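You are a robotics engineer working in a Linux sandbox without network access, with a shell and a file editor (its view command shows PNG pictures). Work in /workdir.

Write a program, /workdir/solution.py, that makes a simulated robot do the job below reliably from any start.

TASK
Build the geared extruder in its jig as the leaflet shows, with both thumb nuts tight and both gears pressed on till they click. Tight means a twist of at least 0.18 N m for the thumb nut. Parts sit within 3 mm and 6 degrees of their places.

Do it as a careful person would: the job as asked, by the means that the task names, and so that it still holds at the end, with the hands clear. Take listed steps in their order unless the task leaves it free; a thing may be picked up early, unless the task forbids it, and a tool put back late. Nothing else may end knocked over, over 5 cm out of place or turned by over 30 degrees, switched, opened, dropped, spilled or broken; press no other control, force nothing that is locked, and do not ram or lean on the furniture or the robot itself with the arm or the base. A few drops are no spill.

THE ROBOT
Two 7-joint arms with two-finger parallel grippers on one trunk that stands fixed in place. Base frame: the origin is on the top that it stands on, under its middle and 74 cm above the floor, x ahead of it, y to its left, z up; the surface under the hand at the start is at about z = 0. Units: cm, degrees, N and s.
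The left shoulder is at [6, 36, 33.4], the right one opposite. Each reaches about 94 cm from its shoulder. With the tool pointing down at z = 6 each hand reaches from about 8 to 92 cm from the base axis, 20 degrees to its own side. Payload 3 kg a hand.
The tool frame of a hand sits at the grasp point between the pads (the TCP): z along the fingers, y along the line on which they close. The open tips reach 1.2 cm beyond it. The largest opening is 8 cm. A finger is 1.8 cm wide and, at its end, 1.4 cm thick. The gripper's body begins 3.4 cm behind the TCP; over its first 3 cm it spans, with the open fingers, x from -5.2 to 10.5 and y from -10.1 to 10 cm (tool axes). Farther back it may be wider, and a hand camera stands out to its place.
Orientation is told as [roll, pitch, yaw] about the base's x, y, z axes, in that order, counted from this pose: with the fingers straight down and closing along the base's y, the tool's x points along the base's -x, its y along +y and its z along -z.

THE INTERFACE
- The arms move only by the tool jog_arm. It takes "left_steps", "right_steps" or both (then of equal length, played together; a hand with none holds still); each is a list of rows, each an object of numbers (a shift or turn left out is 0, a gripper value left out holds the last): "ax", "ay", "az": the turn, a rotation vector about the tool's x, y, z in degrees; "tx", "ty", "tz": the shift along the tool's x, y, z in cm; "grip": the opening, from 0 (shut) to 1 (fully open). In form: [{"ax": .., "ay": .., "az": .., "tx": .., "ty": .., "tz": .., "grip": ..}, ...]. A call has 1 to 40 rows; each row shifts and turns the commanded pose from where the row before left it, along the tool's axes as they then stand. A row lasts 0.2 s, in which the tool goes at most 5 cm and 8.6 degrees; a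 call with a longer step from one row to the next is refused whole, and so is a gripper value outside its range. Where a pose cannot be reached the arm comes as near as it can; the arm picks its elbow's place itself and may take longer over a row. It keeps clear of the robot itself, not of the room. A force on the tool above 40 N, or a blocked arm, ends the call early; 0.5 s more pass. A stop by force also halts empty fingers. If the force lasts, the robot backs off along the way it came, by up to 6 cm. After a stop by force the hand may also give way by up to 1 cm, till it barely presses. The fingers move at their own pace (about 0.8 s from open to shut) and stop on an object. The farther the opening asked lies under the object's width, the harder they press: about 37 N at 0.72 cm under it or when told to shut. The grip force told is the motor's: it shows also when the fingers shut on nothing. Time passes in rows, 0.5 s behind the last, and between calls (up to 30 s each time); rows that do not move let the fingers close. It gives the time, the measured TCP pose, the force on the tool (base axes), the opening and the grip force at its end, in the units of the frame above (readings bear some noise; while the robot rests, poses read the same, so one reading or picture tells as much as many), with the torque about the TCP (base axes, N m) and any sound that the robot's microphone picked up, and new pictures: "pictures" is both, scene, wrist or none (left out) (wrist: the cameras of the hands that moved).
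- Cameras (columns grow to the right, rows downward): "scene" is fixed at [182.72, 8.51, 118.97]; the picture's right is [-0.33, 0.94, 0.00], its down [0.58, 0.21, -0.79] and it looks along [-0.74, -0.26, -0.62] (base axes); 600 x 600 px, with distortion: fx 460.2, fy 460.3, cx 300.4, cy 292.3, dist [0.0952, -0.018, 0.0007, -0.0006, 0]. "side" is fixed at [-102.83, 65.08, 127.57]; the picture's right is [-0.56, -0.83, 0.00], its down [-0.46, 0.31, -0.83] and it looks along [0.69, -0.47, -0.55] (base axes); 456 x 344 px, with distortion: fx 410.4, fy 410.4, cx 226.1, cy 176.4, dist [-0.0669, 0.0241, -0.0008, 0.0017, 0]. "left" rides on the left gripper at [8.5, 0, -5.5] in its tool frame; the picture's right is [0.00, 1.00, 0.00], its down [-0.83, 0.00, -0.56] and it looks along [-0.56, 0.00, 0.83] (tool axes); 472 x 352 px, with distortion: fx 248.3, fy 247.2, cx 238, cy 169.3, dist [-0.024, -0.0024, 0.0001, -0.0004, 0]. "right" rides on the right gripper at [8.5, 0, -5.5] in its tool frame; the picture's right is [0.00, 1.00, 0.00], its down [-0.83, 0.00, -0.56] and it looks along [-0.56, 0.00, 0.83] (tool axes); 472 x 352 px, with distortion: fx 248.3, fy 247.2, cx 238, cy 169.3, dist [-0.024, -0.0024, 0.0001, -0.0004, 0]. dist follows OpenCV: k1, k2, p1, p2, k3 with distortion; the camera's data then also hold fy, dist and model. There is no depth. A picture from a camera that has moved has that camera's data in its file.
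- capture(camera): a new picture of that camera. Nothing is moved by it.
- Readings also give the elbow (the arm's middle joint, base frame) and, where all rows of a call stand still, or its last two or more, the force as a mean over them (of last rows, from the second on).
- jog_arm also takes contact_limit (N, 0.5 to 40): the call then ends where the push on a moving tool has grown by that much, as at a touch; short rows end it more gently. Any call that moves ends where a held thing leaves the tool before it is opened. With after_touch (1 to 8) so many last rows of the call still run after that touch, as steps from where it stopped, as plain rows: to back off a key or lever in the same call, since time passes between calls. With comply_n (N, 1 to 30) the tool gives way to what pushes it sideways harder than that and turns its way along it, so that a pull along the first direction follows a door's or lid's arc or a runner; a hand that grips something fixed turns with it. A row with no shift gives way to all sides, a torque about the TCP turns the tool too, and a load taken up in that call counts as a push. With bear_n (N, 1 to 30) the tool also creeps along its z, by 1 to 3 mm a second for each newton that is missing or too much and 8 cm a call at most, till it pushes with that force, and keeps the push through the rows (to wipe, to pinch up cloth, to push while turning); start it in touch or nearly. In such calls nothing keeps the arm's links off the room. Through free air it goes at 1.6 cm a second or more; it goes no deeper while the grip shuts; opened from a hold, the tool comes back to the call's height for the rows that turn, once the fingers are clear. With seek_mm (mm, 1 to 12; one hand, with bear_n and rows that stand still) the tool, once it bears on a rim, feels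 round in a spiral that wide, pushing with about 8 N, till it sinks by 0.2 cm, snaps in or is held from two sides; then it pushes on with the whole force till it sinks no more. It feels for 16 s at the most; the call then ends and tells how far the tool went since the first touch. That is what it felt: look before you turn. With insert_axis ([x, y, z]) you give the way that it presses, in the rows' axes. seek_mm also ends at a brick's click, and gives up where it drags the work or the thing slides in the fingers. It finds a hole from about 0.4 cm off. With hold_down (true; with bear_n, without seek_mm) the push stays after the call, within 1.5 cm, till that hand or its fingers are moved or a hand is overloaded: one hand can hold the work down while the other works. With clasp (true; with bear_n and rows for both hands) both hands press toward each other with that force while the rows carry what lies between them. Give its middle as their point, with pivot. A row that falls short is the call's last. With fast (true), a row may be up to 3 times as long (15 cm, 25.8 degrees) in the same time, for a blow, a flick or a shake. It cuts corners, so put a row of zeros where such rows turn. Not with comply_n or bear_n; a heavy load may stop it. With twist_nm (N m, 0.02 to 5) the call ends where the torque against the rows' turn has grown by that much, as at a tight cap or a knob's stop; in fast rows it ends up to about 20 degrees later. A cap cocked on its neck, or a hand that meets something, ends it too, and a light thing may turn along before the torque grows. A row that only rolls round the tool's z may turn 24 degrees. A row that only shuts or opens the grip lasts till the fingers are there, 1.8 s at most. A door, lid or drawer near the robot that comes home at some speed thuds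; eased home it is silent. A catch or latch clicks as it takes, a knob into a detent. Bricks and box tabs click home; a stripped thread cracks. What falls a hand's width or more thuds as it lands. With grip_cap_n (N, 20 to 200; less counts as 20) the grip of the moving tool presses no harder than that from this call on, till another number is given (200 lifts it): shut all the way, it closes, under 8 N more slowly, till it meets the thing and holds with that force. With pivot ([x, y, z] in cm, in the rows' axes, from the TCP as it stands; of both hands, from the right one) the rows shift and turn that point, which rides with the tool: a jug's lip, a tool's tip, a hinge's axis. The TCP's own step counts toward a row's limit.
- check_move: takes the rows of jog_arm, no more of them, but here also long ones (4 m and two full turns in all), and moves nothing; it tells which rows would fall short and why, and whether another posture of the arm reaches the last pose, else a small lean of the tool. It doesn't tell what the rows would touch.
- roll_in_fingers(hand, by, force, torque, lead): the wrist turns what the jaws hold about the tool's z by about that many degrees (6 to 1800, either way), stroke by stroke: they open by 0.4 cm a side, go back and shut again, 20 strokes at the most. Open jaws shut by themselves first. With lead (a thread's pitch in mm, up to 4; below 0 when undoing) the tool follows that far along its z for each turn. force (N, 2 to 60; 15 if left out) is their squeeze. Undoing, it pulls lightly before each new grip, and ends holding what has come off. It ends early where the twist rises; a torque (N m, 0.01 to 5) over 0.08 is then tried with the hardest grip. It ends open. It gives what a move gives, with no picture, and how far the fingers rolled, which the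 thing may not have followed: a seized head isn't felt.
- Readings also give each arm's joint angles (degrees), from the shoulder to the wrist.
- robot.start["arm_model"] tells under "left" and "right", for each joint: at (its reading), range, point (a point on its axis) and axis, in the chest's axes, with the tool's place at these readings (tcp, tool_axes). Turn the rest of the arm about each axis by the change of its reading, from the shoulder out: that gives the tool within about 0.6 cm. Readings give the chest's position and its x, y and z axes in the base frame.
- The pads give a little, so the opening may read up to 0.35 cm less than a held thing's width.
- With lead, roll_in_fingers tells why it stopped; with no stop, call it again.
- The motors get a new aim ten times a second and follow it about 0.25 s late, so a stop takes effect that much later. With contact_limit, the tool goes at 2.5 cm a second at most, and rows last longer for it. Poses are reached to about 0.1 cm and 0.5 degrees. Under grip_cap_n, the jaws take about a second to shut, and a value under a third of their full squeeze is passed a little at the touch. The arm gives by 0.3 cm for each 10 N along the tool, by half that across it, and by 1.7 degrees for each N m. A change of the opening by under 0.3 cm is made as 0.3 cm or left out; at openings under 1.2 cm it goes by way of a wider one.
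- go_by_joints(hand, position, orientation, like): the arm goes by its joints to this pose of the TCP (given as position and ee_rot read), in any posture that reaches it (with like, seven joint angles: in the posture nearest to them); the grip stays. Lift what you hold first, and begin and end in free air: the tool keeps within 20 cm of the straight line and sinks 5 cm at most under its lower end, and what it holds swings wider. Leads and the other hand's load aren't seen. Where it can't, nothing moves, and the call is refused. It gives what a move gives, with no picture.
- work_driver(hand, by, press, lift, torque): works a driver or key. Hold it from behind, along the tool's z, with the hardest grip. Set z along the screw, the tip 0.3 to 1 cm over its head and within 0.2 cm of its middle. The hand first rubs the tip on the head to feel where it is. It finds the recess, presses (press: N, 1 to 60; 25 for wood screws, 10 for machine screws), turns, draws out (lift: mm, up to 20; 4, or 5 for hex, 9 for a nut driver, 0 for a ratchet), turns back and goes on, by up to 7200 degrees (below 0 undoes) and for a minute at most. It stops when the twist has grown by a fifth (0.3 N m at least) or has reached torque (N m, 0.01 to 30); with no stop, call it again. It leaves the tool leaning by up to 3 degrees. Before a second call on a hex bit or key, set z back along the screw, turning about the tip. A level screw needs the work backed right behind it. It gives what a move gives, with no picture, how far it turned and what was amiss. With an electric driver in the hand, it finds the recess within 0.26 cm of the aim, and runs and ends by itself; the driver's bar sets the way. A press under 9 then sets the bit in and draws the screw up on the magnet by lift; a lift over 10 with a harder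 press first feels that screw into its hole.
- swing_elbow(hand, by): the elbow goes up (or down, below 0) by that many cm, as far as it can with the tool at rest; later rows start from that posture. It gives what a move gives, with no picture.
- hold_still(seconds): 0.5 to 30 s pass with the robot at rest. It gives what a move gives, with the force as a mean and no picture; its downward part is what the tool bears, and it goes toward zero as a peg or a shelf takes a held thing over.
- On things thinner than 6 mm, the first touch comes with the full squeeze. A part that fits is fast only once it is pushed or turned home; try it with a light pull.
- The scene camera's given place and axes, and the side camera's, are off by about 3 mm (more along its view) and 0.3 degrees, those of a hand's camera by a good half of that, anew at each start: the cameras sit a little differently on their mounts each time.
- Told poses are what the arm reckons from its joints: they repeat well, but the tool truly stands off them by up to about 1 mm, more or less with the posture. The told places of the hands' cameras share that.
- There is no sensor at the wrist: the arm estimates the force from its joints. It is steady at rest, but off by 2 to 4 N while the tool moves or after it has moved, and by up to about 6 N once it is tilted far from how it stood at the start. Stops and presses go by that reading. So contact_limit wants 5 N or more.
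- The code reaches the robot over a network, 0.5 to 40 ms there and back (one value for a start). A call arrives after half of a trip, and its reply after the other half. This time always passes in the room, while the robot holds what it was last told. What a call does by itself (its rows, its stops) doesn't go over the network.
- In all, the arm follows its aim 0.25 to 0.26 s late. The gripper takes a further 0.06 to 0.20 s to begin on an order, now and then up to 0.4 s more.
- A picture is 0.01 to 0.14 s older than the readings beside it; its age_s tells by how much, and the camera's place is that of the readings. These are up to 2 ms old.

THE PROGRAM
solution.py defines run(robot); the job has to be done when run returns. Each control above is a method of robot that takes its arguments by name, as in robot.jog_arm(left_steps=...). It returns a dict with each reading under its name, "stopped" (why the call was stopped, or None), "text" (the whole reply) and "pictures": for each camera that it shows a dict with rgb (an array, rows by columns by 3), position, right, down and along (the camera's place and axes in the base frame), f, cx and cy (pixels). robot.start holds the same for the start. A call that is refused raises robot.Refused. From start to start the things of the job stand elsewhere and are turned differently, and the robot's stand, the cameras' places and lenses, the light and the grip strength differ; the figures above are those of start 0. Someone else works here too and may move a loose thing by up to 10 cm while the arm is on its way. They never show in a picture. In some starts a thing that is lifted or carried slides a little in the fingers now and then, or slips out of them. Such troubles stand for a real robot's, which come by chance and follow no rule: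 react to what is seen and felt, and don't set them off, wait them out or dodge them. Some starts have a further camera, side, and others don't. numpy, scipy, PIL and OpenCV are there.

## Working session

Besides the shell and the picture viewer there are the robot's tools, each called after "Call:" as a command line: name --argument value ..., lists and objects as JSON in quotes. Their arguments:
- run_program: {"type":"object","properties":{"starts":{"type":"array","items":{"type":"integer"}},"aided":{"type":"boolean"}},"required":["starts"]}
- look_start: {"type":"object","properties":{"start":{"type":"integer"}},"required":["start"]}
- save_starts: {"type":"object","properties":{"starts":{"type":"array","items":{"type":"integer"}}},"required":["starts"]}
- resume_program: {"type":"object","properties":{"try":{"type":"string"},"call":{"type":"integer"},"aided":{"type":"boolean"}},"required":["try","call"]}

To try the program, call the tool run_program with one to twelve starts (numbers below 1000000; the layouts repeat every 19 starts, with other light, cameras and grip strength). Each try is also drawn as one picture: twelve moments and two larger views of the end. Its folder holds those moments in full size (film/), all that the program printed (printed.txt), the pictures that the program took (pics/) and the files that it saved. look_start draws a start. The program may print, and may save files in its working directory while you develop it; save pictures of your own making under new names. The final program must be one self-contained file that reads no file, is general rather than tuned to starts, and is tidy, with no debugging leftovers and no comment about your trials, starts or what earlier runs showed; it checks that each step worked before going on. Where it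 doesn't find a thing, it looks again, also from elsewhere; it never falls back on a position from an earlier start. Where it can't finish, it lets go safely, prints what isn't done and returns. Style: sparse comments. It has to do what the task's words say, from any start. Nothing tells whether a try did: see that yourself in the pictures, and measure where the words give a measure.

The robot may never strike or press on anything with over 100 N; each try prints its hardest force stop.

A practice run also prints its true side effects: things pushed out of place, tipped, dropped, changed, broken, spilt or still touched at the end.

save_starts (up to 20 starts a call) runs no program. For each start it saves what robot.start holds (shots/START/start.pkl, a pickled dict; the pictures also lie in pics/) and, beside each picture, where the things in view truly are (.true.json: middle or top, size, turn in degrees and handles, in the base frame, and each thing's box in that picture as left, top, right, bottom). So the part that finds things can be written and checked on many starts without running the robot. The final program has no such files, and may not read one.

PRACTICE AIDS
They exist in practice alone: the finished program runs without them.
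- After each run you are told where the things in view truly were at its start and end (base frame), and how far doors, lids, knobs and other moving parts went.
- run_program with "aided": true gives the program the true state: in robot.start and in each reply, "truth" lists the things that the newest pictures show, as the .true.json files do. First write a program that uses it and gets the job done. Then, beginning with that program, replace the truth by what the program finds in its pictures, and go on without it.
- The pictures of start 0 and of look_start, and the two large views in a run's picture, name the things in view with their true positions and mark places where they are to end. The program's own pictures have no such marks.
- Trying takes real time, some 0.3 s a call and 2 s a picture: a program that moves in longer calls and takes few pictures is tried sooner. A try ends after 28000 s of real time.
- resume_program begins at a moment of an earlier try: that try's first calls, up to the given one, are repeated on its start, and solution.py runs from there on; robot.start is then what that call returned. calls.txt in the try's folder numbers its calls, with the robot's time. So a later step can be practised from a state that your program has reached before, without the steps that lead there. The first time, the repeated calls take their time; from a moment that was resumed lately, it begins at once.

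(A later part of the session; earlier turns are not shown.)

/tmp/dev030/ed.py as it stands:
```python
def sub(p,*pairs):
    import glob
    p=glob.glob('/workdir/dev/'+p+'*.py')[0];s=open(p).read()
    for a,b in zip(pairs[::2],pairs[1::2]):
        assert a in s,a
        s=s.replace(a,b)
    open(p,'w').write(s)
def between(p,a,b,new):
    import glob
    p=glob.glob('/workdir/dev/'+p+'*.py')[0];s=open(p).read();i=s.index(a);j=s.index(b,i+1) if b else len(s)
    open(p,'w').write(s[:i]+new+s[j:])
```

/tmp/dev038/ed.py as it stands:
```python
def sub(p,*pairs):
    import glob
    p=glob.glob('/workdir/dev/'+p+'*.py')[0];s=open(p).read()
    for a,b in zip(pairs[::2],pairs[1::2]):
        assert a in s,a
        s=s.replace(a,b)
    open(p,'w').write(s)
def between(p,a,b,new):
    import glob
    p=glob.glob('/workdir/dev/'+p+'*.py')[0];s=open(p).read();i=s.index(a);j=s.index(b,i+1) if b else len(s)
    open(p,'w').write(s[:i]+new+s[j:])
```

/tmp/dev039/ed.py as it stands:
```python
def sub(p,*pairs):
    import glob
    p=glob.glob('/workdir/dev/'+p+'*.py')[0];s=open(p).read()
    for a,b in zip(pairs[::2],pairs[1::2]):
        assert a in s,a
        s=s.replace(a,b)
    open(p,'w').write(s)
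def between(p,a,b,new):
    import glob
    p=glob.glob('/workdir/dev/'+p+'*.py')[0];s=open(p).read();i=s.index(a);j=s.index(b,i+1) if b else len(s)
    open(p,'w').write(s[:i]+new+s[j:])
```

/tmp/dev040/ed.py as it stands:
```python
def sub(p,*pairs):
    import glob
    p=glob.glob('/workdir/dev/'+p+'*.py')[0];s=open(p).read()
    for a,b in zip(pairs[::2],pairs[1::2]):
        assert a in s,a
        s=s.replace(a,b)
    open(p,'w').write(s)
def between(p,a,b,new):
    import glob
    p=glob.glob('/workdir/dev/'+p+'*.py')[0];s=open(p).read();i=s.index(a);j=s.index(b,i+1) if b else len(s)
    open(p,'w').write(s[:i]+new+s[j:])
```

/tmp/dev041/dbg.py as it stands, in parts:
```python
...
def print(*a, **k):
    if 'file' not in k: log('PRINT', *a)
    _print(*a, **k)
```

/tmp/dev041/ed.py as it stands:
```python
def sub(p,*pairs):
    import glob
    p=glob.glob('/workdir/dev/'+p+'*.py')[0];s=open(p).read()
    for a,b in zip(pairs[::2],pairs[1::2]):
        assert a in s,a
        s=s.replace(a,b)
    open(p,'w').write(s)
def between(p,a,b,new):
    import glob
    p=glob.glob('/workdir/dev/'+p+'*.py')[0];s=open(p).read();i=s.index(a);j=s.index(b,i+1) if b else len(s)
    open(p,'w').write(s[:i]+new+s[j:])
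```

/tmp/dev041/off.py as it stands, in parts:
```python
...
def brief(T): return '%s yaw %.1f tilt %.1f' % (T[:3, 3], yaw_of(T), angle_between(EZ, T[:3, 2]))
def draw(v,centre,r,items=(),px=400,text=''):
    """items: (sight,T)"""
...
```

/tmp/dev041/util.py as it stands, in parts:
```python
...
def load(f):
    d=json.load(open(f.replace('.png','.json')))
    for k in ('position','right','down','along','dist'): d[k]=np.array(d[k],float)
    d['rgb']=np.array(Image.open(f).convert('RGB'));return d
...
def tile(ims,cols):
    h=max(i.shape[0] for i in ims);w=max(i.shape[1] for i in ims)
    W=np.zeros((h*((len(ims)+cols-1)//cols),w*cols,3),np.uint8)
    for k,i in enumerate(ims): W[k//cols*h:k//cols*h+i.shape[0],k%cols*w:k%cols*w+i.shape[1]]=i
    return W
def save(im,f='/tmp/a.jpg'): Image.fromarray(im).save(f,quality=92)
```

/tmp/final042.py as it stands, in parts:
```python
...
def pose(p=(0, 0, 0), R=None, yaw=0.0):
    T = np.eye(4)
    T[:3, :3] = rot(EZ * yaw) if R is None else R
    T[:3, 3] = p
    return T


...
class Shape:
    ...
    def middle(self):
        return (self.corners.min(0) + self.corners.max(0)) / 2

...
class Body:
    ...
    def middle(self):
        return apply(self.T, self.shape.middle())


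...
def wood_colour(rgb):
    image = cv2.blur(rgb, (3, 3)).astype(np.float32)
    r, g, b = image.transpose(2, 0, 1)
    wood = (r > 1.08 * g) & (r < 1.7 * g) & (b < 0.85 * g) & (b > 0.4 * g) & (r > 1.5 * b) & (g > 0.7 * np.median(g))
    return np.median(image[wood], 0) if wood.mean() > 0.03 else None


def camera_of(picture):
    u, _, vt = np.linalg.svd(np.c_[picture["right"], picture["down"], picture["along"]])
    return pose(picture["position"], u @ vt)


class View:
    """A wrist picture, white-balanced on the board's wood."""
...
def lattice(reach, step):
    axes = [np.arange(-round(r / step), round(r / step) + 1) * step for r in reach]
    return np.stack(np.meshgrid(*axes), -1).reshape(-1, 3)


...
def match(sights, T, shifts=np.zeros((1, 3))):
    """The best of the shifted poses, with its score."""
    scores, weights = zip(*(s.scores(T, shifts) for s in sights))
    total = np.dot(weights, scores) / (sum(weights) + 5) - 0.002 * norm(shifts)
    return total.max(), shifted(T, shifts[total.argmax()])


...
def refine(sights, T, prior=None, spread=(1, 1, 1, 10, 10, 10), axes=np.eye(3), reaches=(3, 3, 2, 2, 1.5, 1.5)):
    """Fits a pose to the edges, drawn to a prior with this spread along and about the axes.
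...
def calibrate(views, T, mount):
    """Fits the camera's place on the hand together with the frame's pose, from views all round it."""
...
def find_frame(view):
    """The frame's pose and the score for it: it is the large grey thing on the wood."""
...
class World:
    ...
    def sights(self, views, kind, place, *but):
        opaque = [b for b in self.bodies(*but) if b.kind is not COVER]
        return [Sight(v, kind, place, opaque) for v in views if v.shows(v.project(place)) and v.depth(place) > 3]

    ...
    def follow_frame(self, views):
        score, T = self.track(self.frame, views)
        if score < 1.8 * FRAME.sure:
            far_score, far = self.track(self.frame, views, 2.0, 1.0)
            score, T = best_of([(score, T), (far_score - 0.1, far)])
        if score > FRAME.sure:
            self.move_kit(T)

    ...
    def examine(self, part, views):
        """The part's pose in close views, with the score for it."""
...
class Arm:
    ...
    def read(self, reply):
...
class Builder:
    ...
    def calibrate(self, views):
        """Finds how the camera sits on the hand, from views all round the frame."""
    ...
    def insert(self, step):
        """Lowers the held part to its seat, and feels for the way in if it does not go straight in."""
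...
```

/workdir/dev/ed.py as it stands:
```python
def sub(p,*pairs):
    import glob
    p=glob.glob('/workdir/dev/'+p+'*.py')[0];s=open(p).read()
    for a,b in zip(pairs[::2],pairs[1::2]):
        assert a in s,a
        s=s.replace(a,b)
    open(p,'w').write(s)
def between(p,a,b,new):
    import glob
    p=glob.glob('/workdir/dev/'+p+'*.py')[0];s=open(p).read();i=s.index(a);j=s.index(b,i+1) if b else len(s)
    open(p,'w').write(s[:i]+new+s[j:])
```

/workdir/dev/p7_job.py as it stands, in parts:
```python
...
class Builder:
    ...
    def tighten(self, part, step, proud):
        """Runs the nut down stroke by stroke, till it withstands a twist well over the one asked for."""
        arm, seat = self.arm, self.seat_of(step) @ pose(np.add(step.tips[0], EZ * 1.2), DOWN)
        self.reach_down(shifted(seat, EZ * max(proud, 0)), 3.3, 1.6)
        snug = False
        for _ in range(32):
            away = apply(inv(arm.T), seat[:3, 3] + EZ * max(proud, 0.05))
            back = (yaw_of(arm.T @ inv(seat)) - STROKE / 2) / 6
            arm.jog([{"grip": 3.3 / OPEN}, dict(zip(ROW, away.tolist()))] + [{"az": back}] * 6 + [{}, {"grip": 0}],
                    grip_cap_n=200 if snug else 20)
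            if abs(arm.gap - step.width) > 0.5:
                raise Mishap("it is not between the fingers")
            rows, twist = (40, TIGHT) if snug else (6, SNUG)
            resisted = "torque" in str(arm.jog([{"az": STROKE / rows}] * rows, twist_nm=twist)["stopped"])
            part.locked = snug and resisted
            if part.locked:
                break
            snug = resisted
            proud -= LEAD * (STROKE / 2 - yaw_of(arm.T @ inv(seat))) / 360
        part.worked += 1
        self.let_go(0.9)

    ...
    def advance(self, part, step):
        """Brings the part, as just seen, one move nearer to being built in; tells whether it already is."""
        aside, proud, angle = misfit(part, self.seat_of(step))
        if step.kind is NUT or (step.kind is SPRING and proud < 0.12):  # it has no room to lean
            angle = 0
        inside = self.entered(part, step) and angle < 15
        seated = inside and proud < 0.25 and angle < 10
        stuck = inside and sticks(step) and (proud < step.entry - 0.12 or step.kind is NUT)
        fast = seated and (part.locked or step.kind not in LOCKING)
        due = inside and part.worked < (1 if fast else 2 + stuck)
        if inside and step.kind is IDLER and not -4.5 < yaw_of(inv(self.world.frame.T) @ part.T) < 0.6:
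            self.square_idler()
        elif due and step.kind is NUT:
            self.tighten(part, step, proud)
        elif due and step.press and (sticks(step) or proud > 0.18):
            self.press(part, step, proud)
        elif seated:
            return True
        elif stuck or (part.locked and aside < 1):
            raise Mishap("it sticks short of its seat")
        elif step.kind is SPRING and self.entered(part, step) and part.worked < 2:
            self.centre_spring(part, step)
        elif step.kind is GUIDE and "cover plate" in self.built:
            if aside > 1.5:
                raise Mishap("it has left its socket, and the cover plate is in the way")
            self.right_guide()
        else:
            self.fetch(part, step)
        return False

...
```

View /workdir/runs/042_start163/film.png

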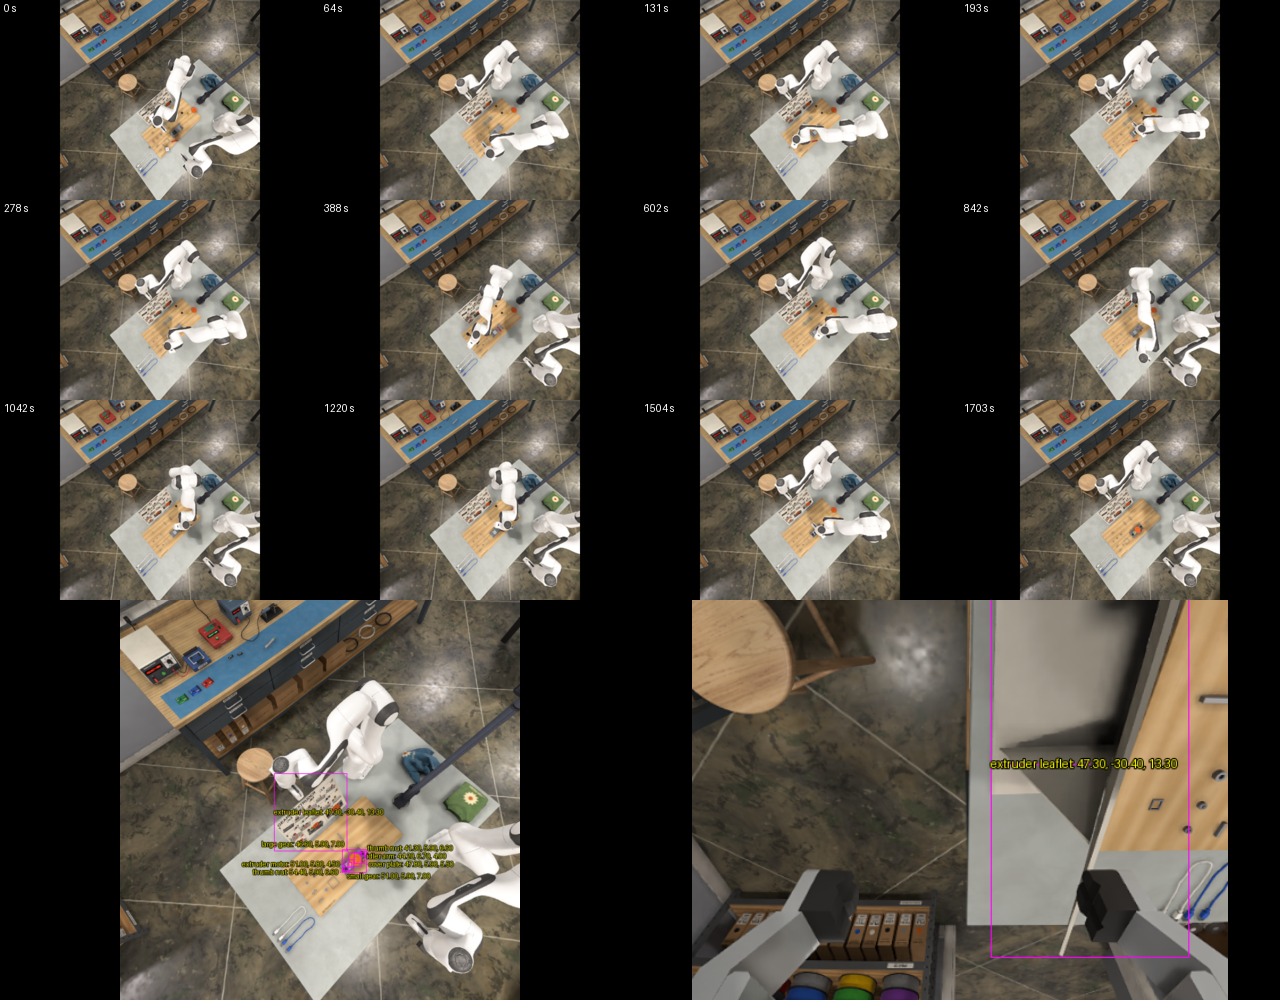

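```bash
cd /workdir && python3 - <<'E'
exec(open('dev/ed.py').read())
sub('p7','''        """Runs the nut down stroke by stroke, till it withstands a twist well over the one asked for."""''','''        """Runs the nut down stroke by stroke, till it withstands a twist well over the one asked for.

        The twist's reading is rough enough to stop a free nut now and then, so several strokes in a row have to stop.
        """''')
sub('p7','''        snug = False
        for _ in range(32):
''','''        stops = 0
        for _ in range(36):
''')
sub('p7','''grip_cap_n=200 if snug else 20)''','''grip_cap_n=200 if stops else 20)''')
sub('p7','''            rows, twist = (40, TIGHT) if snug else (6, SNUG)
''','''            rows, twist = (40, TIGHT) if stops else (6, SNUG)
''')
sub('p7','''            part.locked = snug and resisted
            if part.locked:
                break
            snug = resisted
''','''            stops = stops + 1 if resisted else 0
            part.locked = stops > 3
            if part.locked:
                break
''')
sub('p7','''        fast = seated and (part.locked or step.kind not in LOCKING)
''','''        fast = seated and (part.locked or step.kind not in LOCKING) and (proud < 0.15 or step.kind is not NUT)
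''')
E
python3 - <<'E'
import glob,json,numpy as np
fs=sorted([f for f in glob.glob('/workdir/runs/042_start163/pics/*.json') if '/000_' not in f],key=lambda f:int(f.split('/')[-1].split('_')[0]))
for f in fs:
    n=int(f.split('/')[-1].split('_')[0])
    if 290<n<470:
        j=json.load(open(f));p=np.array(j['position']);a=np.array(j['along']);t=p+a*(2-p[2])/a[2]
        print(f.split('/')[-1][:-5],np.round(t[:2]),round(p[2]),end=' | ')
E
```

```text
294_left [46.  8.] 16 | 296_left [47.  9.] 16 | 298_left [48. -9.] 17 | 300_left [48. -9.] 17 | 303_left [46. -9.] 11 | 309_left [46. -9.] 11 | 311_left [49.  6.] 16 | 319_left [50.  5.] 21 | 321_left [47.  4.] 21 | 324_right [48.  6.] 22 | 326_right [49.  4.] 20 | 332_right [48.  4.] 18 | 334_right [48.  5.] 18 | 340_right [48.  6.] 18 | 342_right [48.  5.] 18 | 348_right [22.  7.] 29 | 350_right [40.  7.] 29 | 352_right [59.  7.] 29 | 355_right [66.  7.] 29 | 357_right [22. -5.] 29 | 359_right [40. -5.] 29 | 361_right [58. -5.] 29 | 364_right [71. -5.] 29 | 366_right [23. 20.] 29 | 368_right [40. 20.] 29 | 371_right [55. 20.] 29 | 375_right [63. 20.] 29 | 377_right [51.  7.] 22 | 379_right [48. 10.] 22 | 381_right [56.  5.] 13 | 391_right [50.  6.] 20 | 393_right [47.  8.] 20 | 395_right [55.  5.] 17 | 401_right [55.  5.] 17 | 403_right [ 69. -13.] 7 | 410_right [58. -7.] 17 | 413_right [59. -7.] 17 | 415_right [57. -6.] 10 | 421_right [58. -6.] 10 | 423_right [50.  6.] 17 | 432_right [48.  8.] 21 | 434_right [45.  7.] 21 | 436_right [28. -5.] 13 | 438_right [28. -5.] 14 | 440_right [28. -7.] 11 | 446_right [28. -7.] 11 | 448_right [42.  7.] 15 | 459_right [45.  5.] 19 | 461_right [43.  9.] 19 | 
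```

```bash
cd /workdir && python3 - <<'E'
import sys;sys.path.insert(0,'dev')
from util import *
import cv2,glob
ims=[]
for n in (309,311,319,324,332,379,381,395,403):
    f=glob.glob(f'runs/042_start163/pics/{n}_*.png')[0];im=np.array(Image.open(f).convert('RGB'));cv2.putText(im,str(n),(3,16),0,.6,(255,255,255),2);ims.append(im)
save(tile(ims,3))
E
```

```text
(no output)
```

View /tmp/a.jpg

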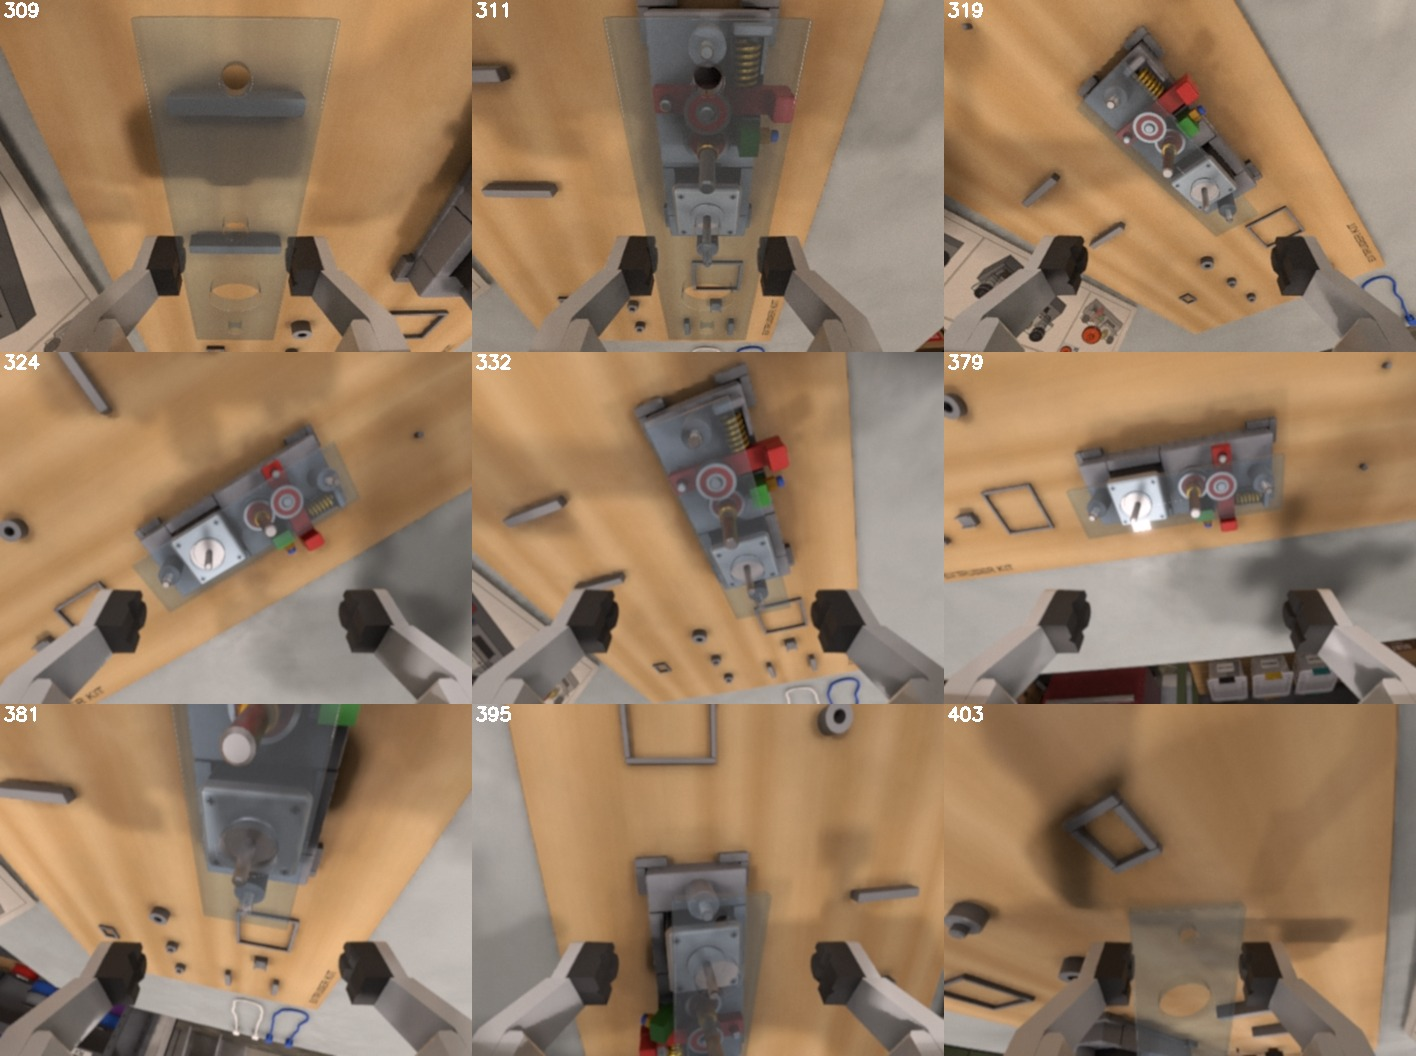

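```bash
cd /workdir && cat dev/p4_world.py
```

```text
# ---------------------------------------------------------------- what is where

WANTED = (COVER, WHEEL, IDLER, GUIDE, BEARING, BEARING, SHAFT, PINION, SPRING, NUT, NUT, MOTOR)
HOLDERS = {BEARING: [(22.5, -9, 0.8), (28, -9, 0.8)], SHAFT: [(16.5, -9, 0.18)], COVER: [(0, -15, 1.0)]}
PATCHES = {WHEEL: (8, 70), IDLER: (1.5, 20), GUIDE: (0.5, 6), BEARING: (0.5, 4), SHAFT: (0.3, 2.5), PINION: (1.5, 9),
           SPRING: (0.6, 5), COVER: (15, 120), MOTOR: (0.5, 35), NUT: (1.5, 14)}


def find_frame(view):
    """The frame's pose and the score for it: it is the large grey thing on the wood."""
    found = []
    for place in view.blobs("grey", BOARD + DECK, 50, 220):
        sights = [Sight(view, FRAME, place, [])]
        shifts = lattice((3.5, 3.5, 0), 0.25)
        tries = [match(sights, pose([*place[:2], BOARD], R), shifts) for R in FRAME.upright]
        found += [climb(sights, T, [EZ], [EX, EY], (2, 1)) for _, T in sorted(tries, key=lambda t: -t[0])[:4]]
    return best_of(found)


class Relief:
    """The height of whatever stands on the table, as it is and widened by each of the margins."""
    CELL, CORNER, SIZE = 0.1, np.array([-10, -50]), np.array([1150, 900])
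    MARGINS = (0, 1, 2, 4, 10)

    def __init__(self, bodies, pole=99):
        heights = np.zeros(self.SIZE, np.float32)
        for radius, top in ((4.5, 6), (2.5, pole)):  # the robot's camera pole
            cv2.circle(heights, self.cell(np.zeros(2))[::-1].tolist(), int(radius / self.CELL), top, -1)
        for body in bodies:
            for solid in body.shape.solids:
                corners = apply(body.T, solid[2])
                (x0, y0), (x1, y1) = self.cell(corners.min(0)), self.cell(corners.max(0)) + 1
                eye = np.r_[corners.mean(0)[:2], 1e4]
                x, y = np.mgrid[x0:x1, y0:y1] * self.CELL
                rays = np.stack([x + self.CORNER[0], y + self.CORNER[1], 0 * x], -1) - eye
                hit = body.shape.cast(apply(inv(body.T), eye), rays @ body.T[:3, :3], solid)[..., 0]
                heights[x0:x1, y0:y1] = np.maximum(heights[x0:x1, y0:y1], eye[2] * (1 - hit))
        self.maps = [heights]
        for more in np.diff(self.MARGINS):
            self.maps.append(cv2.dilate(self.maps[-1], disc(more)))

    def cell(self, points):
        return np.rint((points[..., :2] - self.CORNER) / self.CELL).astype(int).clip(0, self.SIZE - 1)

    def lifts(self, points):
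        """For each margin, how far each set of points has to be raised to be clear."""
        x, y = np.moveaxis(self.cell(points), -1, 0)
        return np.array([(heights[x, y] - points[..., 2]).max(-1) for heights in self.maps])

    def to_rest(self, points):
        """How far a thing has to be raised so as neither to float nor to be sunk in the table or the board."""
        ground = min(self.maps[0][tuple(self.cell(points).T)].min(), BOARD)
        return np.clip(0, ground - points[:, 2].min() - 0.1, self.lifts(points)[2] + 0.1)


class World:
    def __init__(self, kit):
        self.frame, self.board = Body(FRAME, kit), Body(KIT_BOARD, kit)
        self.leaflet = Body(LEAFLET, kit @ pose((0, -27, -0.4)))
        self.parts = []

    def bodies(self, *but):
        return [b for b in [self.frame, self.board, self.leaflet] + self.parts if b not in but]

    def relief(self, *but):
        return Relief(self.bodies(*but))

    def loose(self, kind=None):
        return [p for p in self.parts if p.seat is None and kind in (None, p.kind)]

    def move_kit(self, T):
        self.frame.T = T
        if norm((T - self.board.T)[:3, 3]) > 0.4:
            self.board.T = T
        for part in self.parts:
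            if part.seat is not None:
                part.T = T @ part.seat

    def beyond_board(self, place):
        x, y, _ = apply(inv(self.board.T), place)
        return max(abs(x) - 34, abs(y + 7.5) - 17)

    @staticmethod
    def resting(kind, place, R, ground):
        """The part with its middle over this place, lying on the ground."""
        T = pose(place - R @ kind.shape.middle(), R)
        return shifted(T, EZ * (ground - apply(T, kind.shape.corners)[:, 2].min()))

    def sights(self, views, kind, place, *but):
        opaque = [b for b in self.bodies(*but) if b.kind is not COVER]
        return [Sight(v, kind, place, opaque) for v in views if v.shows(v.project(place)) and v.depth(place) > 3]

    def hidden_share(self, part, eye):
        """How much of the part other things hide from this eye."""
        points = apply(part.T, thinned(part.shape.wire, 24))
        near = [b for b in self.bodies(part, self.board) if b.kind is not COVER
                and norm(b.middle() - part.middle()) < b.shape.radius() + 6]
        hidden = [b.shape.hides(apply(inv(b.T), points), apply(inv(b.T), eye)) for b in near]
        return np.any(hidden, 0).mean()

    def fit_furniture(self, views):
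        sights = [Sight(v, KIT_BOARD, self.board.middle(), [self.frame]) for v in views]
        self.board.T = refine(sights, self.board.T, spread=(0.3, 0.3, 0.02, 0.01, 0.01, 1), reaches=(4, 3, 2, 2))
        sights = [Sight(v, LEAFLET, self.leaflet.middle(), []) for v in views]
        for reach, step in ((8, 0.4), (2, 0.2)):
            shifts = lattice((reach, reach / 2, 0), step) @ self.board.T[:3, :3].T
            yaws = np.arange(-4, 4.1) * reach / 8
            self.leaflet.T = best_of(match(sights, self.leaflet.T @ pose(yaw=a), shifts) for a in yaws)[1]
        self.leaflet.T = refine(sights, self.leaflet.T, spread=(3, 3, 0.02, 0.02, 0.02, 3), reaches=(9, 7, 5, 4, 3, 2))

    def track(self, body, views, reach=0.3, turn=0.1):
        """Follows a small sideways shift of a body; gives the score and the pose."""
        sights = self.sights(views, body.kind, body.middle(), body)
        if not sights:
            return 0.0, body.T
        _, T = match(sights, body.T, lattice((reach, reach, 0), 0.05))
        T = refine(sights, T, body.T, (reach / 6, reach / 6, 0.001, 0.005, 0.005, turn), reaches=(3, 2, 2, 1.5))
        return match(sights, T)[0], T

    def follow_frame(self, views):
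        score, T = self.track(self.frame, views)
        if score < 1.8 * FRAME.sure:
            far_score, far = self.track(self.frame, views, 2.0, 1.0)
            score, T = best_of([(score, T), (far_score - 0.1, far)])
        if score > FRAME.sure:
            self.move_kit(T)

    def seeds(self, kind, views, relief, fallen):
        """Places where something of the kind's colour lies on the table, the board or the kit."""
        known = [b for b in self.bodies(self.board) if b.kind is not COVER]
        if fallen:
            known = [b for b in known if b.kind.colour in (None, kind.colour)]
        places = []
        for view in views:
            for end in view.blobs(kind.colour.split()[0], 0.8, *PATCHES[kind], known):
                ray = np.linspace(view.T[:3, 3], end, 300)
                place = ray[np.argmax(relief.lifts(ray[:, None])[0] > -0.9)]
                if self.beyond_board(place) < 30 and all(norm(place - p) > 1 for p in places):
                    places.append(place)
        return places

    def spot(self, kind, views, dismissed=(), fallen=False):
        """The likeliest pose of a part of this kind that is not yet known, with its score."""
        others = [p.middle() for p in self.parts if p.kind is kind] + list(dismissed)
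        best = 0.0, None
        for holder in HOLDERS.get(kind, ()):
            T = self.board.T @ pose(holder)
            place = apply(T, kind.shape.middle())
            sights = self.sights(views, kind, place)
            if sights and all(norm(place - p) > 1.5 for p in others):
                best = best_of([best, match(sights, T, lattice((0.3, 0.3, 0), 0.06))])
        if best[0] > kind.sure:
            return 1.0, best[1]
        reach = 3.0 if kind is MOTOR else 0.8 + 0.25 * kind.shape.radius()
        relief = self.relief()
        for place in self.seeds(kind, views, relief, fallen):
            nearest = sorted(views, key=lambda v: norm(v.project(place) - v.centre))[:3]
            sights = self.sights(nearest, kind, place)
            shifts = lattice((reach, reach, 0.45 * (len(sights) > 1)), 0.15)
            turns = (kind.upright + kind.fallen * fallen) * bool(sights)
            tries = [match(sights, self.resting(kind, place, R, place[2] - 0.85), shifts) for R in turns]
            for score, T in sorted(tries, key=lambda t: -t[0])[:2]:
                if score > 0.6 * max(best[0], kind.sure):
                    score, T = climb(sights, T, [EX, EY, EZ], [EX, EY, EZ][:1 + min(len(sights), 2)], (14, 7))
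                    if all(norm(apply(T, kind.shape.middle()) - p) > 1.5 for p in others):
                        unsupported = abs(relief.lifts(apply(T, kind.shape.wire))[0])
                        seen = max(sight.share(T) for sight in sights)
                        best = best_of([best, (score * ramp(unsupported, 2.5, 0.7) * ramp(seen, 0, 0.55), T)])
        return best

    def examine(self, part, views):
        """The part's pose in close views, with the score for it."""
        kind, sights = part.kind, self.sights(views, part.kind, part.middle(), part)
        if not sights:
            return 0.0, part.T
        relief = self.relief(part)

        def doubt_of(T):
            stays = (part.worked or part.placed) and norm((apply(T, kind.shape.middle()) - part.middle())[:2]) < 0.8
            overturned = (0.25 if stays else 0.08 if kind is NUT else 0.01) * (kind.tilt(T, part.T) > 135)
            return overturned + 0.3 * min(abs(relief.to_rest(apply(T, kind.shape.wire))), 0.4)

        def fits(start, turns, reach):
            shifts = lattice((reach, reach, 0.35 * reach), reach / 8)
            _, T = best_of(match(sights, turned(kind.shape, start, R), shifts) for R in turns)
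            free = refine(sights, climb(sights, T, [EX, EY, EZ], [EX, EY, EZ], (12, 5))[1])
            flat = refine(sights, kind.levelled(free), spread=(1, 1, 1, 0.01, 0.01, 10))
            lying = shifted(flat, EZ * relief.to_rest(apply(flat, kind.shape.wire)))
            _, lying = match(sights, lying, lattice((0.5, 0.5, 0), 0.05))
            lying = refine(sights, lying, spread=(1, 1, 0.001, 0.01, 0.01, 10))
            for T, doubt in ((flat, 0), (lying, 0.01), (free, 0.02 + (norm(rotvec(flat @ inv(free))[:2]) < 4))):
                yield match(sights, T)[0] - doubt - doubt_of(T), T

        groups = [turns for turns in ([part.T[:3, :3]], kind.upright, kind.fallen) if turns]
        found = [fit for turns in groups for fit in fits(part.T, turns, 0.8)]
        score, T = best_of(found)
        if score < 2.2 * kind.sure:
            groups += [[rot(S[:3, 0] * lean) @ T[:3, :3] for S in spins(12)] for lean in (25, 50)]
            found += [(score - 0.02, T) for turns in groups[1:] for score, T in fits(part.T, turns, 1.5)]
            T = best_of(found)[1]
            for rest in kind.rests[1:]:
                found += [(score - 0.02, T) for score, T in fits(T, [S[:3, :3] @ rest for S in spins(24)], 0.8)]
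        if part.seat is not None:
            score, T = self.track(part, views, 0.2, 1.0)
            found.append((score + 0.06, T))
        if len(kind.alike) == 1:
            twins = [T for T in best_of(found)[1] @ kind.shape.half_turns() if kind.fallen or T[2, 2] > 0]
            found += [fit for T in twins for fit in fits(T, [T[:3, :3]], 0.2)]
        return best_of(found)
```

```bash
cd /workdir && cat dev/p3_vision.py; sed -n 1,14p dev/util.py
```

```text
# ---------------------------------------------------------------- vision

WOOD = np.array([190.0, 150.0, 97.0], np.float32)
BINS = 8


def ramp(x, zero, one):
    return np.clip((x - zero) / (one - zero), 0, 1)


def wood_colour(rgb):
    image = cv2.blur(rgb, (3, 3)).astype(np.float32)
    r, g, b = image.transpose(2, 0, 1)
    wood = (r > 1.08 * g) & (r < 1.7 * g) & (b < 0.85 * g) & (b > 0.4 * g) & (r > 1.5 * b) & (g > 0.7 * np.median(g))
    return np.median(image[wood], 0) if wood.mean() > 0.03 else None


def camera_of(picture):
    u, _, vt = np.linalg.svd(np.c_[picture["right"], picture["down"], picture["along"]])
    return pose(picture["position"], u @ vt)


class View:
    """A wrist picture, white-balanced on the board's wood."""

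    def __init__(self, picture, tool, gap, mount, wood):
        self.T = tool @ mount
        self.tool, self.fingers = tool, Body(None, tool, finger_shape(gap))
        self.focal = np.array([picture["f"], picture.get("fy", picture["f"])])
        self.centre = np.array([picture["cx"], picture["cy"]]) - 0.5
        self.lens = np.asarray(picture.get("dist", np.zeros(5)), float)
        self.image = cv2.GaussianBlur(picture["rgb"].astype(np.float32) * (WOOD / wood), (0, 0), 0.65)
        self.size = np.array(self.image.shape[1::-1])
        gx, gy = (cv2.Scharr(self.image, -1, *d) / 16 for d in ((1, 0), (0, 1)))
        self.noise = float(np.median(norm(gx)))
        slopes = np.array([norm(gx * x + gy * y) for x, y in circle(1, 2 * BINS)[:BINS].tolist()])
        excess = (slopes - np.roll(slopes, BINS // 2, 0) - self.noise).clip(0)
        self.edges = excess / (excess + 10)

    def _distort(self, xy):
        k1, k2, p1, p2, k3 = self.lens
        x, y = xy[..., 0], xy[..., 1]
        r = x * x + y * y
        g = 1 + r * (k1 + r * (k2 + r * k3))
        return np.stack([x * g + 2 * p1 * x * y + p2 * (r + 2 * x * x), y * g + p1 * (r + 2 * y * y) + 2 * p2 * x * y], -1)

    def project(self, points):
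        c = (points - self.T[:3, 3]) @ self.T[:3, :3]
        return self._distort((c[..., :2] / c[..., 2:].clip(0.5)).clip(-1.8, 1.8)) * self.focal + self.centre

    def depth(self, points):
        return (points - self.T[:3, 3]) @ self.T[:3, 2]

    def rays(self, pixels):
        seen = xy = (pixels - self.centre) / self.focal
        for _ in range(3):
            xy = xy + seen - self._distort(xy)
        return xy @ self.T[:3, :2].T + self.T[:3, 2]

    def on_level(self, pixel, z):
        ray = self.rays(pixel)
        return self.T[:3, 3] + ray * (z - self.T[2, 3]) / min(ray[2], -0.05)

    def shows(self, pixels, margin=4):
        return ((pixels >= margin) & (pixels < self.size - 1 - margin)).all(-1)

    def at(self, image, pixels):
        x, y = np.moveaxis(np.rint(pixels).astype(int).clip(0, self.size - 1), -1, 0)
        return image[y, x]

    def tint(self, colour):
        """How much each pixel has the colour, from 0 to 1."""
        r, g, b = self.image.transpose(2, 0, 1) + 4
        warm, blue = r / g, b / g
        if colour == "red":
            return ramp(warm, 1.35, 1.65) * ramp(blue, 0.6, 0.72)
        if colour == "orange":
            return ramp(warm, 1.45, 1.75) * ramp(blue, 0.9, 0.78)
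        if colour.startswith("green"):
            return ramp(warm, 0.98, 0.82) * (ramp(blue, 1.05, 0.9) + ramp(blue, 1.2, 1.4) * colour.endswith("blue"))
        if colour == "black":
            return ramp(r, 135, 100) * np.maximum(ramp(blue, 0.66, 0.78), ramp(r, 70, 50)) * ramp(blue, 1.5, 1.3)
        if colour == "grey":
            return ramp(blue, 0.69, 0.76) * ramp(warm, 1.23, 1.16)
        if colour == "clear":
            film = ramp(blue, 0.66, 0.7) * ramp(blue, 0.88, 0.82) * ramp(warm, 1.26, 1.21)
            return cv2.morphologyEx(cv2.blur(film, (3, 3)), cv2.MORPH_OPEN, disc(5))
        yellow = ramp(blue, 0.58, 0.46) * ramp(warm, 0.9, 1.05) * ramp(warm, 1.95, 1.7)
        return cv2.morphologyEx(yellow, cv2.MORPH_CLOSE, disc(3)) if colour == "coil" else yellow

    def depth_map(self, bodies, box=None):
        """The depth at which the fingers or the bodies block each pixel."""
        box = np.array([[0, 0], self.size]) if box is None else box
        nearest = np.full(self.size[::-1], 1e3, np.float32)
        for body in [self.fingers, *bodies]:
            eye = apply(inv(body.T), self.T[:3, 3])
            for solid in body.shape.solids:
                corners = apply(body.T, solid[2])
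                pixels = self.project(corners) if self.depth(corners).min() > 0.5 else box
                x0, y0 = np.maximum(pixels.min(0) - 3, box[0]).astype(int)
                x1, y1 = np.minimum(pixels.max(0) + 4, box[1]).astype(int)
                if x0 < x1 and y0 < y1:
                    rays = self.rays(np.stack(np.meshgrid(np.arange(x0, x1), np.arange(y0, y1)), -1))
                    hit = body.shape.cast(eye, rays @ body.T[:3, :3], solid)[..., 0]
                    nearest[y0:y1, x0:x1] = np.minimum(nearest[y0:y1, x0:x1], hit)
        return cv2.erode(nearest, disc(2))

    def blobs(self, colour, z, least, most, known=()):
        """Where patches of the colour, of an area in this range, lie at height z."""
        mask = (self.tint(colour) > 0.5) & (cv2.erode(self.depth_map(known), disc(4)) > 999)
        found = []
        for darker in (np.inf, 80, 55) if colour == "black" else (np.inf,):
            patches = (mask & (self.image[..., 0] < darker)).astype(np.uint8)
            _, _, stats, centres = cv2.connectedComponentsWithStats(patches)
            for count, centre in zip(stats[1:, 4], centres[1:]):
                if count >= 12 and self.shows(centre, 5):
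                    p = self.on_level(centre, z)
                    if least < count * (self.depth(p) / self.focal[0]) ** 2 < most:
                        found.append(p)
        return found

    def nearest_edges(self, image, pixels, normals, reach):
        """The offset to the likeliest edge along each normal, and the trust in it."""
        steps = np.arange(-reach - 1, reach + 1.01, 0.5)
        profile = 0
        for side in (-1, 0, 1):
            grid = (pixels + side * normals[:, ::-1] * [1, -1])[:, None] + steps[:, None] * normals[:, None]
            profile = profile + np.atleast_3d(cv2.remap(image, grid.astype(np.float32), None, cv2.INTER_CUBIC)) / 3
        slope = norm(profile[:, 2:] - profile[:, :-2])
        steps, inner = steps[2:-2], slope[:, 1:-1]
        peak = (inner >= slope[:, 2:]) & (inner > slope[:, :-2])
        best = (peak * inner / (inner + 30) * np.exp(-0.5 * (steps / (0.7 * reach)) ** 2)).argmax(1)
        rows = np.arange(len(best))
        before, top, after = (slope[rows, best + i] for i in range(3))
        offset = steps[best] + 0.25 * ((before - after) / np.minimum(before - 2 * top + after, -1e-6)).clip(-1, 1)
        return offset, peak[rows, best] * ramp(top, 1.5 * self.noise + 1, 1.5 * self.noise + 9)


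def disc(radius):
    return cv2.getStructuringElement(cv2.MORPH_ELLIPSE, (2 * radius + 1,) * 2)


def lattice(reach, step):
    axes = [np.arange(-round(r / step), round(r / step) + 1) * step for r in reach]
    return np.stack(np.meshgrid(*axes), -1).reshape(-1, 3)


def thinned(array, most):
    return array[::len(array) // most + 1]


class Sight:
    """One kind of part near one place in one view, behind whatever else is known to be there."""

    def __init__(self, view, kind, place, others, slack=2.0):
        self.view, self.kind, self.shape = view, kind, kind.shape
        radius = 1.5 * (kind.shape.radius() + slack) * view.focal[0] / max(view.depth(place), 3)
        box = (view.project(place) + [[-radius], [radius]]).clip(0, view.size)
        self.blocked = view.depth_map(others, box)
        self.tint = view.tint(kind.colour) if any(kind.shape.tinted) else None

    def _clear(self, pixels, depth):
        return self.view.shows(pixels) & (0.98 * depth < self.view.at(self.blocked, pixels))

    def edges(self, T, most=2000):
        """The edge points in sight, their pixels and their normals in the picture."""
        eye = apply(inv(T), self.view.T[:3, 3])
        points, tangents = (thinned(a, most) for a in self.shape.edges_from(eye))
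        world = apply(T, points)
        pixels = self.view.project(world)
        along = self.view.project(apply(T, points + 0.01 * tangents)) - pixels
        normals = unit(along)[:, ::-1] * [1, -1]
        seen = self._clear(pixels, self.view.depth(world)) & ~self.shape.hides(points, eye)
        if self.kind.colour == "coil":
            rays = self.view.rays(np.stack([pixels + normals, pixels - normals])) @ T[:3, :3]
            seen &= np.isinf(self.shape.cast(eye, rays).min(-1)).any(0)
        return world[seen], pixels[seen], normals[seen]

    def share(self, T):
        """How much of the part is in the picture and not behind other things."""
        points = apply(T, thinned(self.shape.wire, 60))
        return self._clear(self.view.project(points), self.view.depth(points) - 0.5).mean()

    def _patches(self, T):
        """Pixels that should have the part's colour, and pixels round it that should not."""
        corners = self.view.project(apply(T, self.shape.corners))
        step = max(1.0, np.sqrt(np.prod(np.ptp(corners, axis=0) + 1)) / 22)
        low, high = corners.min(0) - 2 * step, corners.max(0) + 3 * step
        pixels = np.stack(np.meshgrid(*(np.arange(a, b, step) for a, b in zip(low, high))), -1)
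        hits = self.shape.cast(apply(inv(T), self.view.T[:3, 3]), self.view.rays(pixels) @ T[:3, :3])
        depth = hits.min(-1)
        solid = np.isfinite(depth)
        inside = solid & np.array(self.shape.tinted)[hits.argmin(-1)]
        around = (cv2.dilate(inside.astype(np.uint8), disc(2)) > 0) & ~inside
        clear = self._clear(pixels, np.where(solid, depth, self.view.depth(apply(T, self.shape.corners)).min()))
        return pixels[inside & clear], pixels[around & clear]

    def scores(self, T, shifts=np.zeros((1, 3))):
        """How well the picture bears out the pose under each shift (0 to 1), and the weight of that."""
        view = self.view
        _, pixels, normals = self.edges(T, 300)
        if len(pixels) < 12:
            return np.zeros(len(shifts)), 0.0
        middle = apply(T, self.shape.middle())
        moves = np.rint(view.project(middle + shifts) - view.project(middle))
        _, first, back = np.unique(moves @ [1, 4096], return_index=True, return_inverse=True)
        moves = moves[first][:, None]
        bins = np.rint(np.arctan2(normals[:, 1], normals[:, 0]) * BINS / np.pi).astype(int) % BINS
        x, y = np.moveaxis(np.rint(pixels + moves).astype(int).clip(0, view.size - 1), -1, 0)
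        score = view.edges[bins, y, x].mean(1)
        if self.tint is not None:
            inside, around = self._patches(T)
            if min(len(inside), len(around)) > 3:
                means = [view.at(self.tint, thinned(p, 120) + moves).mean(1) for p in (inside, around)]
                share = 0.45 * min(1.0, len(inside) / 60)
                score = (1 - share) * score + share * (means[0] - means[1])
        return score[back], len(pixels)


def match(sights, T, shifts=np.zeros((1, 3))):
    """The best of the shifted poses, with its score."""
    scores, weights = zip(*(s.scores(T, shifts) for s in sights))
    total = np.dot(weights, scores) / (sum(weights) + 5) - 0.002 * norm(shifts)
    return total.max(), shifted(T, shifts[total.argmax()])


def turned(shape, T, R):
    """The pose with the same middle and the orientation R."""
    return pose(apply(T, shape.middle()) - R @ shape.middle(), R)


def climb(sights, T, axes, free, turns=(16, 8, 4)):
    """Improves a pose by turns about the axes and by shifts along the free directions."""
    shape = sights[0].shape
    for turn in turns:
        step = 0.04 + 0.008 * turn
        shifts = lattice([4 * step * (i < len(free)) for i in range(3)], step)[:, :len(free)] @ np.array(free)
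        for _ in range(5):
            options = [np.eye(3)] + [rot(axis * turn * side) for axis in axes for side in (1, -1)]
            results = [match(sights, turned(shape, T, R @ T[:3, :3]), shifts) for R in options]
            best = int(np.argmax([r[0] - 0.003 * (i > 0) for i, r in enumerate(results)]))
            score, T = results[best]
            if best == 0:
                break
    return score, T


def edge_equations(sight, T, reach):
    """Offsets of the picture's edges from the model's, their weights and their change with a shift of each point."""
    view = sight.view
    world, pixels, normals = sight.edges(T)
    if len(world) < 8:
        return np.zeros((0, 3)), np.zeros(0), np.zeros(0), np.zeros((0, 3))
    image = cv2.GaussianBlur(sight.tint, (0, 0), 1) * 100 if sight.kind.colour == "coil" else view.image
    offset, trust = view.nearest_edges(image, pixels, normals, reach)
    slope = np.stack([np.sum((view.project(world + 1e-3 * e) - pixels) * normals, 1) for e in np.eye(3)], 1) / 1e-3
    return world, offset, trust / (1 + (offset / (0.4 * reach)) ** 2) ** 2, slope


def refine(sights, T, prior=None, spread=(1, 1, 1, 10, 10, 10), axes=np.eye(3), reaches=(3, 3, 2, 2, 1.5, 1.5)):
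    """Fits a pose to the edges, drawn to a prior with this spread along and about the axes.

    The arm's small errors are allowed for in all views but the last, which the result agrees with."""
    shape = sights[0].shape
    prior = T if prior is None else prior
    drift = np.zeros((len(sights), 3))
    stiffness = 1 / np.r_[spread, np.full(drift.size - 3, 0.03), np.full(3, 0.003)] ** 2
    for reach in reaches:
        middle = apply(T, shape.middle())
        away = np.r_[(middle - apply(prior, shape.middle())) @ axes, rotvec(T @ inv(prior)) @ axes, drift.ravel()]
        H, b = np.diag(stiffness), -stiffness * away
        for i, sight in enumerate(sights):
            world, offset, weight, slope = edge_equations(sight, shifted(T, drift[i]), reach)
            J = np.zeros((len(world), len(b)))
            J[:, :6] = np.c_[slope @ axes, np.radians(np.cross(world - middle, slope)) @ axes]
            J[:, 6 + 3 * i:9 + 3 * i] = slope
            H += J.T @ (J * weight[:, None])
            b += J.T @ (weight * offset)
        step = np.linalg.solve(H, b)
        T = shifted(turned(shape, T, rot(axes @ step[3:6]) @ T[:3, :3]), axes @ step[:3])
        drift += step[6:].reshape(-1, 3)
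    return T


def calibrate(views, T, mount):
    """Fits the camera's place on the hand together with the frame's pose, from views all round it."""
    sights = [Sight(view, FRAME, T[:3, 3], []) for view in views]
    stiffness = 1 / np.r_[[1, 1, 0.01, 0.01, 0.01, 5], [0.3] * 3, [0.3] * 3, [0.02] * 3 * len(views)] ** 2
    offsets = [match([sight], T, lattice((1.5, 1.5, 0), 0.06))[1][:3, 3] - T[:3, 3] for sight in sights]
    total = np.r_[np.zeros(12), np.ravel(offsets)]
    for reach in (4, 4, 3, 3, 2, 2, 1.5, 1.5):
        total[:6] = 0, 0, T[2, 3] - BOARD, *rotvec(swing(EZ, T[:3, 2]))
        H, b = np.diag(stiffness), -stiffness * total
        for i, sight in enumerate(sights):
            camera = sight.view.T = sight.view.tool @ mount
            own = slice(12 + 3 * i, 15 + 3 * i)
            world, offset, weight, slope = edge_equations(sight, shifted(T, total[own]), reach)
            J = np.zeros((len(world), len(b)))
            J[:, :6] = np.c_[slope, np.radians(np.cross(world - T[:3, 3], slope))]
            J[:, 6:9] = -slope @ camera[:3, :3]
            J[:, 9:12] = -np.radians(np.cross(world - camera[:3, 3], slope)) @ camera[:3, :3]
            J[:, own] = slope
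            H += J.T @ (J * weight[:, None])
            b += J.T @ (weight * offset)
        step = np.linalg.solve(H, b)
        total += step
        T = pose(T[:3, 3] + step[:3], rot(step[3:6]) @ T[:3, :3])
        mount = mount @ pose(step[6:9], rot(step[9:12]))
    return T, mount


import numpy as np, cv2, json
from PIL import Image
def load(f):
    d=json.load(open(f.replace('.png','.json')))
    for k in ('position','right','down','along','dist'): d[k]=np.array(d[k],float)
    d['rgb']=np.array(Image.open(f).convert('RGB'));return d
def proj(d,P):
    P=np.asarray(P,float);M=np.array([d['right'],d['down'],d['along']])
    c=(P-d['position'])@M.T;x=c[...,0]/c[...,2];y=c[...,1]/c[...,2];r=x*x+y*y
    k1,k2,p1,p2,k3=d['dist'];g=1+k1*r+k2*r*r
    return np.stack([d['f']*(x*g+2*p1*x*y+p2*(r+2*x*x))+d['cx'],d['fy']*(y*g+p1*(r+2*y*y)+2*p2*x*y)+d['cy']],-1)
def ortho(d,o,u,v,ur,vr,s=60,grid=True,gain=1.3):
    U,V=np.meshgrid(np.arange(ur[0],ur[1],1/s),np.arange(vr[1],vr[0],-1/s))
    P=np.array(o)+U[...,None]*np.array(u)+V[...,None]*np.array(v)
```

```bash
cd /workdir && cat > dev/raw.py <<'E'
"""offline views for final-build runs: r=Raw('042_start163'); r.view(319); r.world(upto)"""
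exec(open('/workdir/dev/off.py').read())
import json
class Raw:
    def __init__(s,run):
        s.d='/workdir/runs/%s/pics/'%run
        s.fs={int(f.split('/')[-1].split('_')[0]):f for f in glob.glob(s.d+'*.png') if '/000_' not in f};s.ns=sorted(s.fs)
        R=np.c_[[0,1,0],[-.83,0,-.56],[-.56,0,.83]];u,_,vt=np.linalg.svd(R);s.m0=pose(CAMERA,u@vt);s.mount={'left':s.m0,'right':s.m0};s.wood={}
        for side in s.mount:
            w=[wood_colour(load(f)['rgb']) for f in list(f for f in s.fs.values() if side in f)[:25]];w=[x for x in w if x is not None];s.wood[side]=np.median(w,0) if w else WOOD
        vs=[s.view(n) for n in s.ns[:5]];T=find_frame(vs[0])[1];s.T,s.mount['left']=calibrate(vs,T,s.m0)
        rs=[n for n in s.ns if 'right' in s.fs[n]][:4]
        if len(rs)==4: s.Tr,s.mount['right']=calibrate([s.view(n) for n in rs],s.T,s.m0)
    def view(s,n,gap=8):
        p=load(s.fs[n]);side='left' if 'left' in s.fs[n] else 'right'
        return View(p,camera_of(p)@inv(s.m0),gap,s.mount[side],s.wood[side])
    def aim(s,n,z=5):
        j=json.load(open(s.fs[n][:-3]+'json'));p=np.array(j['position']);a=np.array(j['along']);return p+a*(z-p[2])/a[2],(p[2]-z)/-a[2]
    def world(s,upto):
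        w=World(s.T)
        for n,st in STEPS.items():
            b=Body(st.kind,s.T@pose(st.seat));w.parts.append(b)
            if n==upto: return w,b
            b.seat=pose(st.seat)
E
cat > /tmp/c1.py <<'E'
exec(open('/workdir/dev/raw.py').read())
r=Raw('042_start163');w,p=r.world('cover plate');seat=p.T.copy();ims=[]
for ns in ((319,321),(324,326),(432,434)):
    vs=[r.view(n) for n in ns];w.follow_frame(vs);p.T=w.frame.T@pose(STEPS['cover plate'].seat);seat=p.T
    sg=w.sights(vs,COVER,p.middle(),p);sc,T=w.examine(p,vs)
    print(ns,'%.2f'%sc,brief(inv(seat)@T),'at seat %.2f'%match(sg,seat,lattice((.2,.2,.1),.05))[0],'refined',brief(inv(seat)@refine(sg,seat)),'%.2f'%match(sg,refine(sg,seat))[0])
    ims+=[draw(s.view,p.middle(),130,[(s,T)],px=460) for s in sg]
save(tile(ims,3))
E
python3 /tmp/c1.py
```

```text
(319, 321) 0.47 [-0.01 -0.94 -1.23] yaw -0.0 tilt 30.3 at seat 0.46 refined [-0.04 -0.04  0.1 ] yaw 0.5 tilt 5.2 0.44
(324, 326) 0.43 [ 0.12 -0.03  0.25] yaw -0.1 tilt 0.0 at seat 0.41 refined [-0.    0.02  0.03] yaw -0.0 tilt 1.2 0.37
(432, 434) 0.39 [-0.   -0.09  0.08] yaw -0.0 tilt 0.0 at seat 0.39 refined [ 0.   -0.08  0.07] yaw 0.1 tilt 0.2 0.40
```

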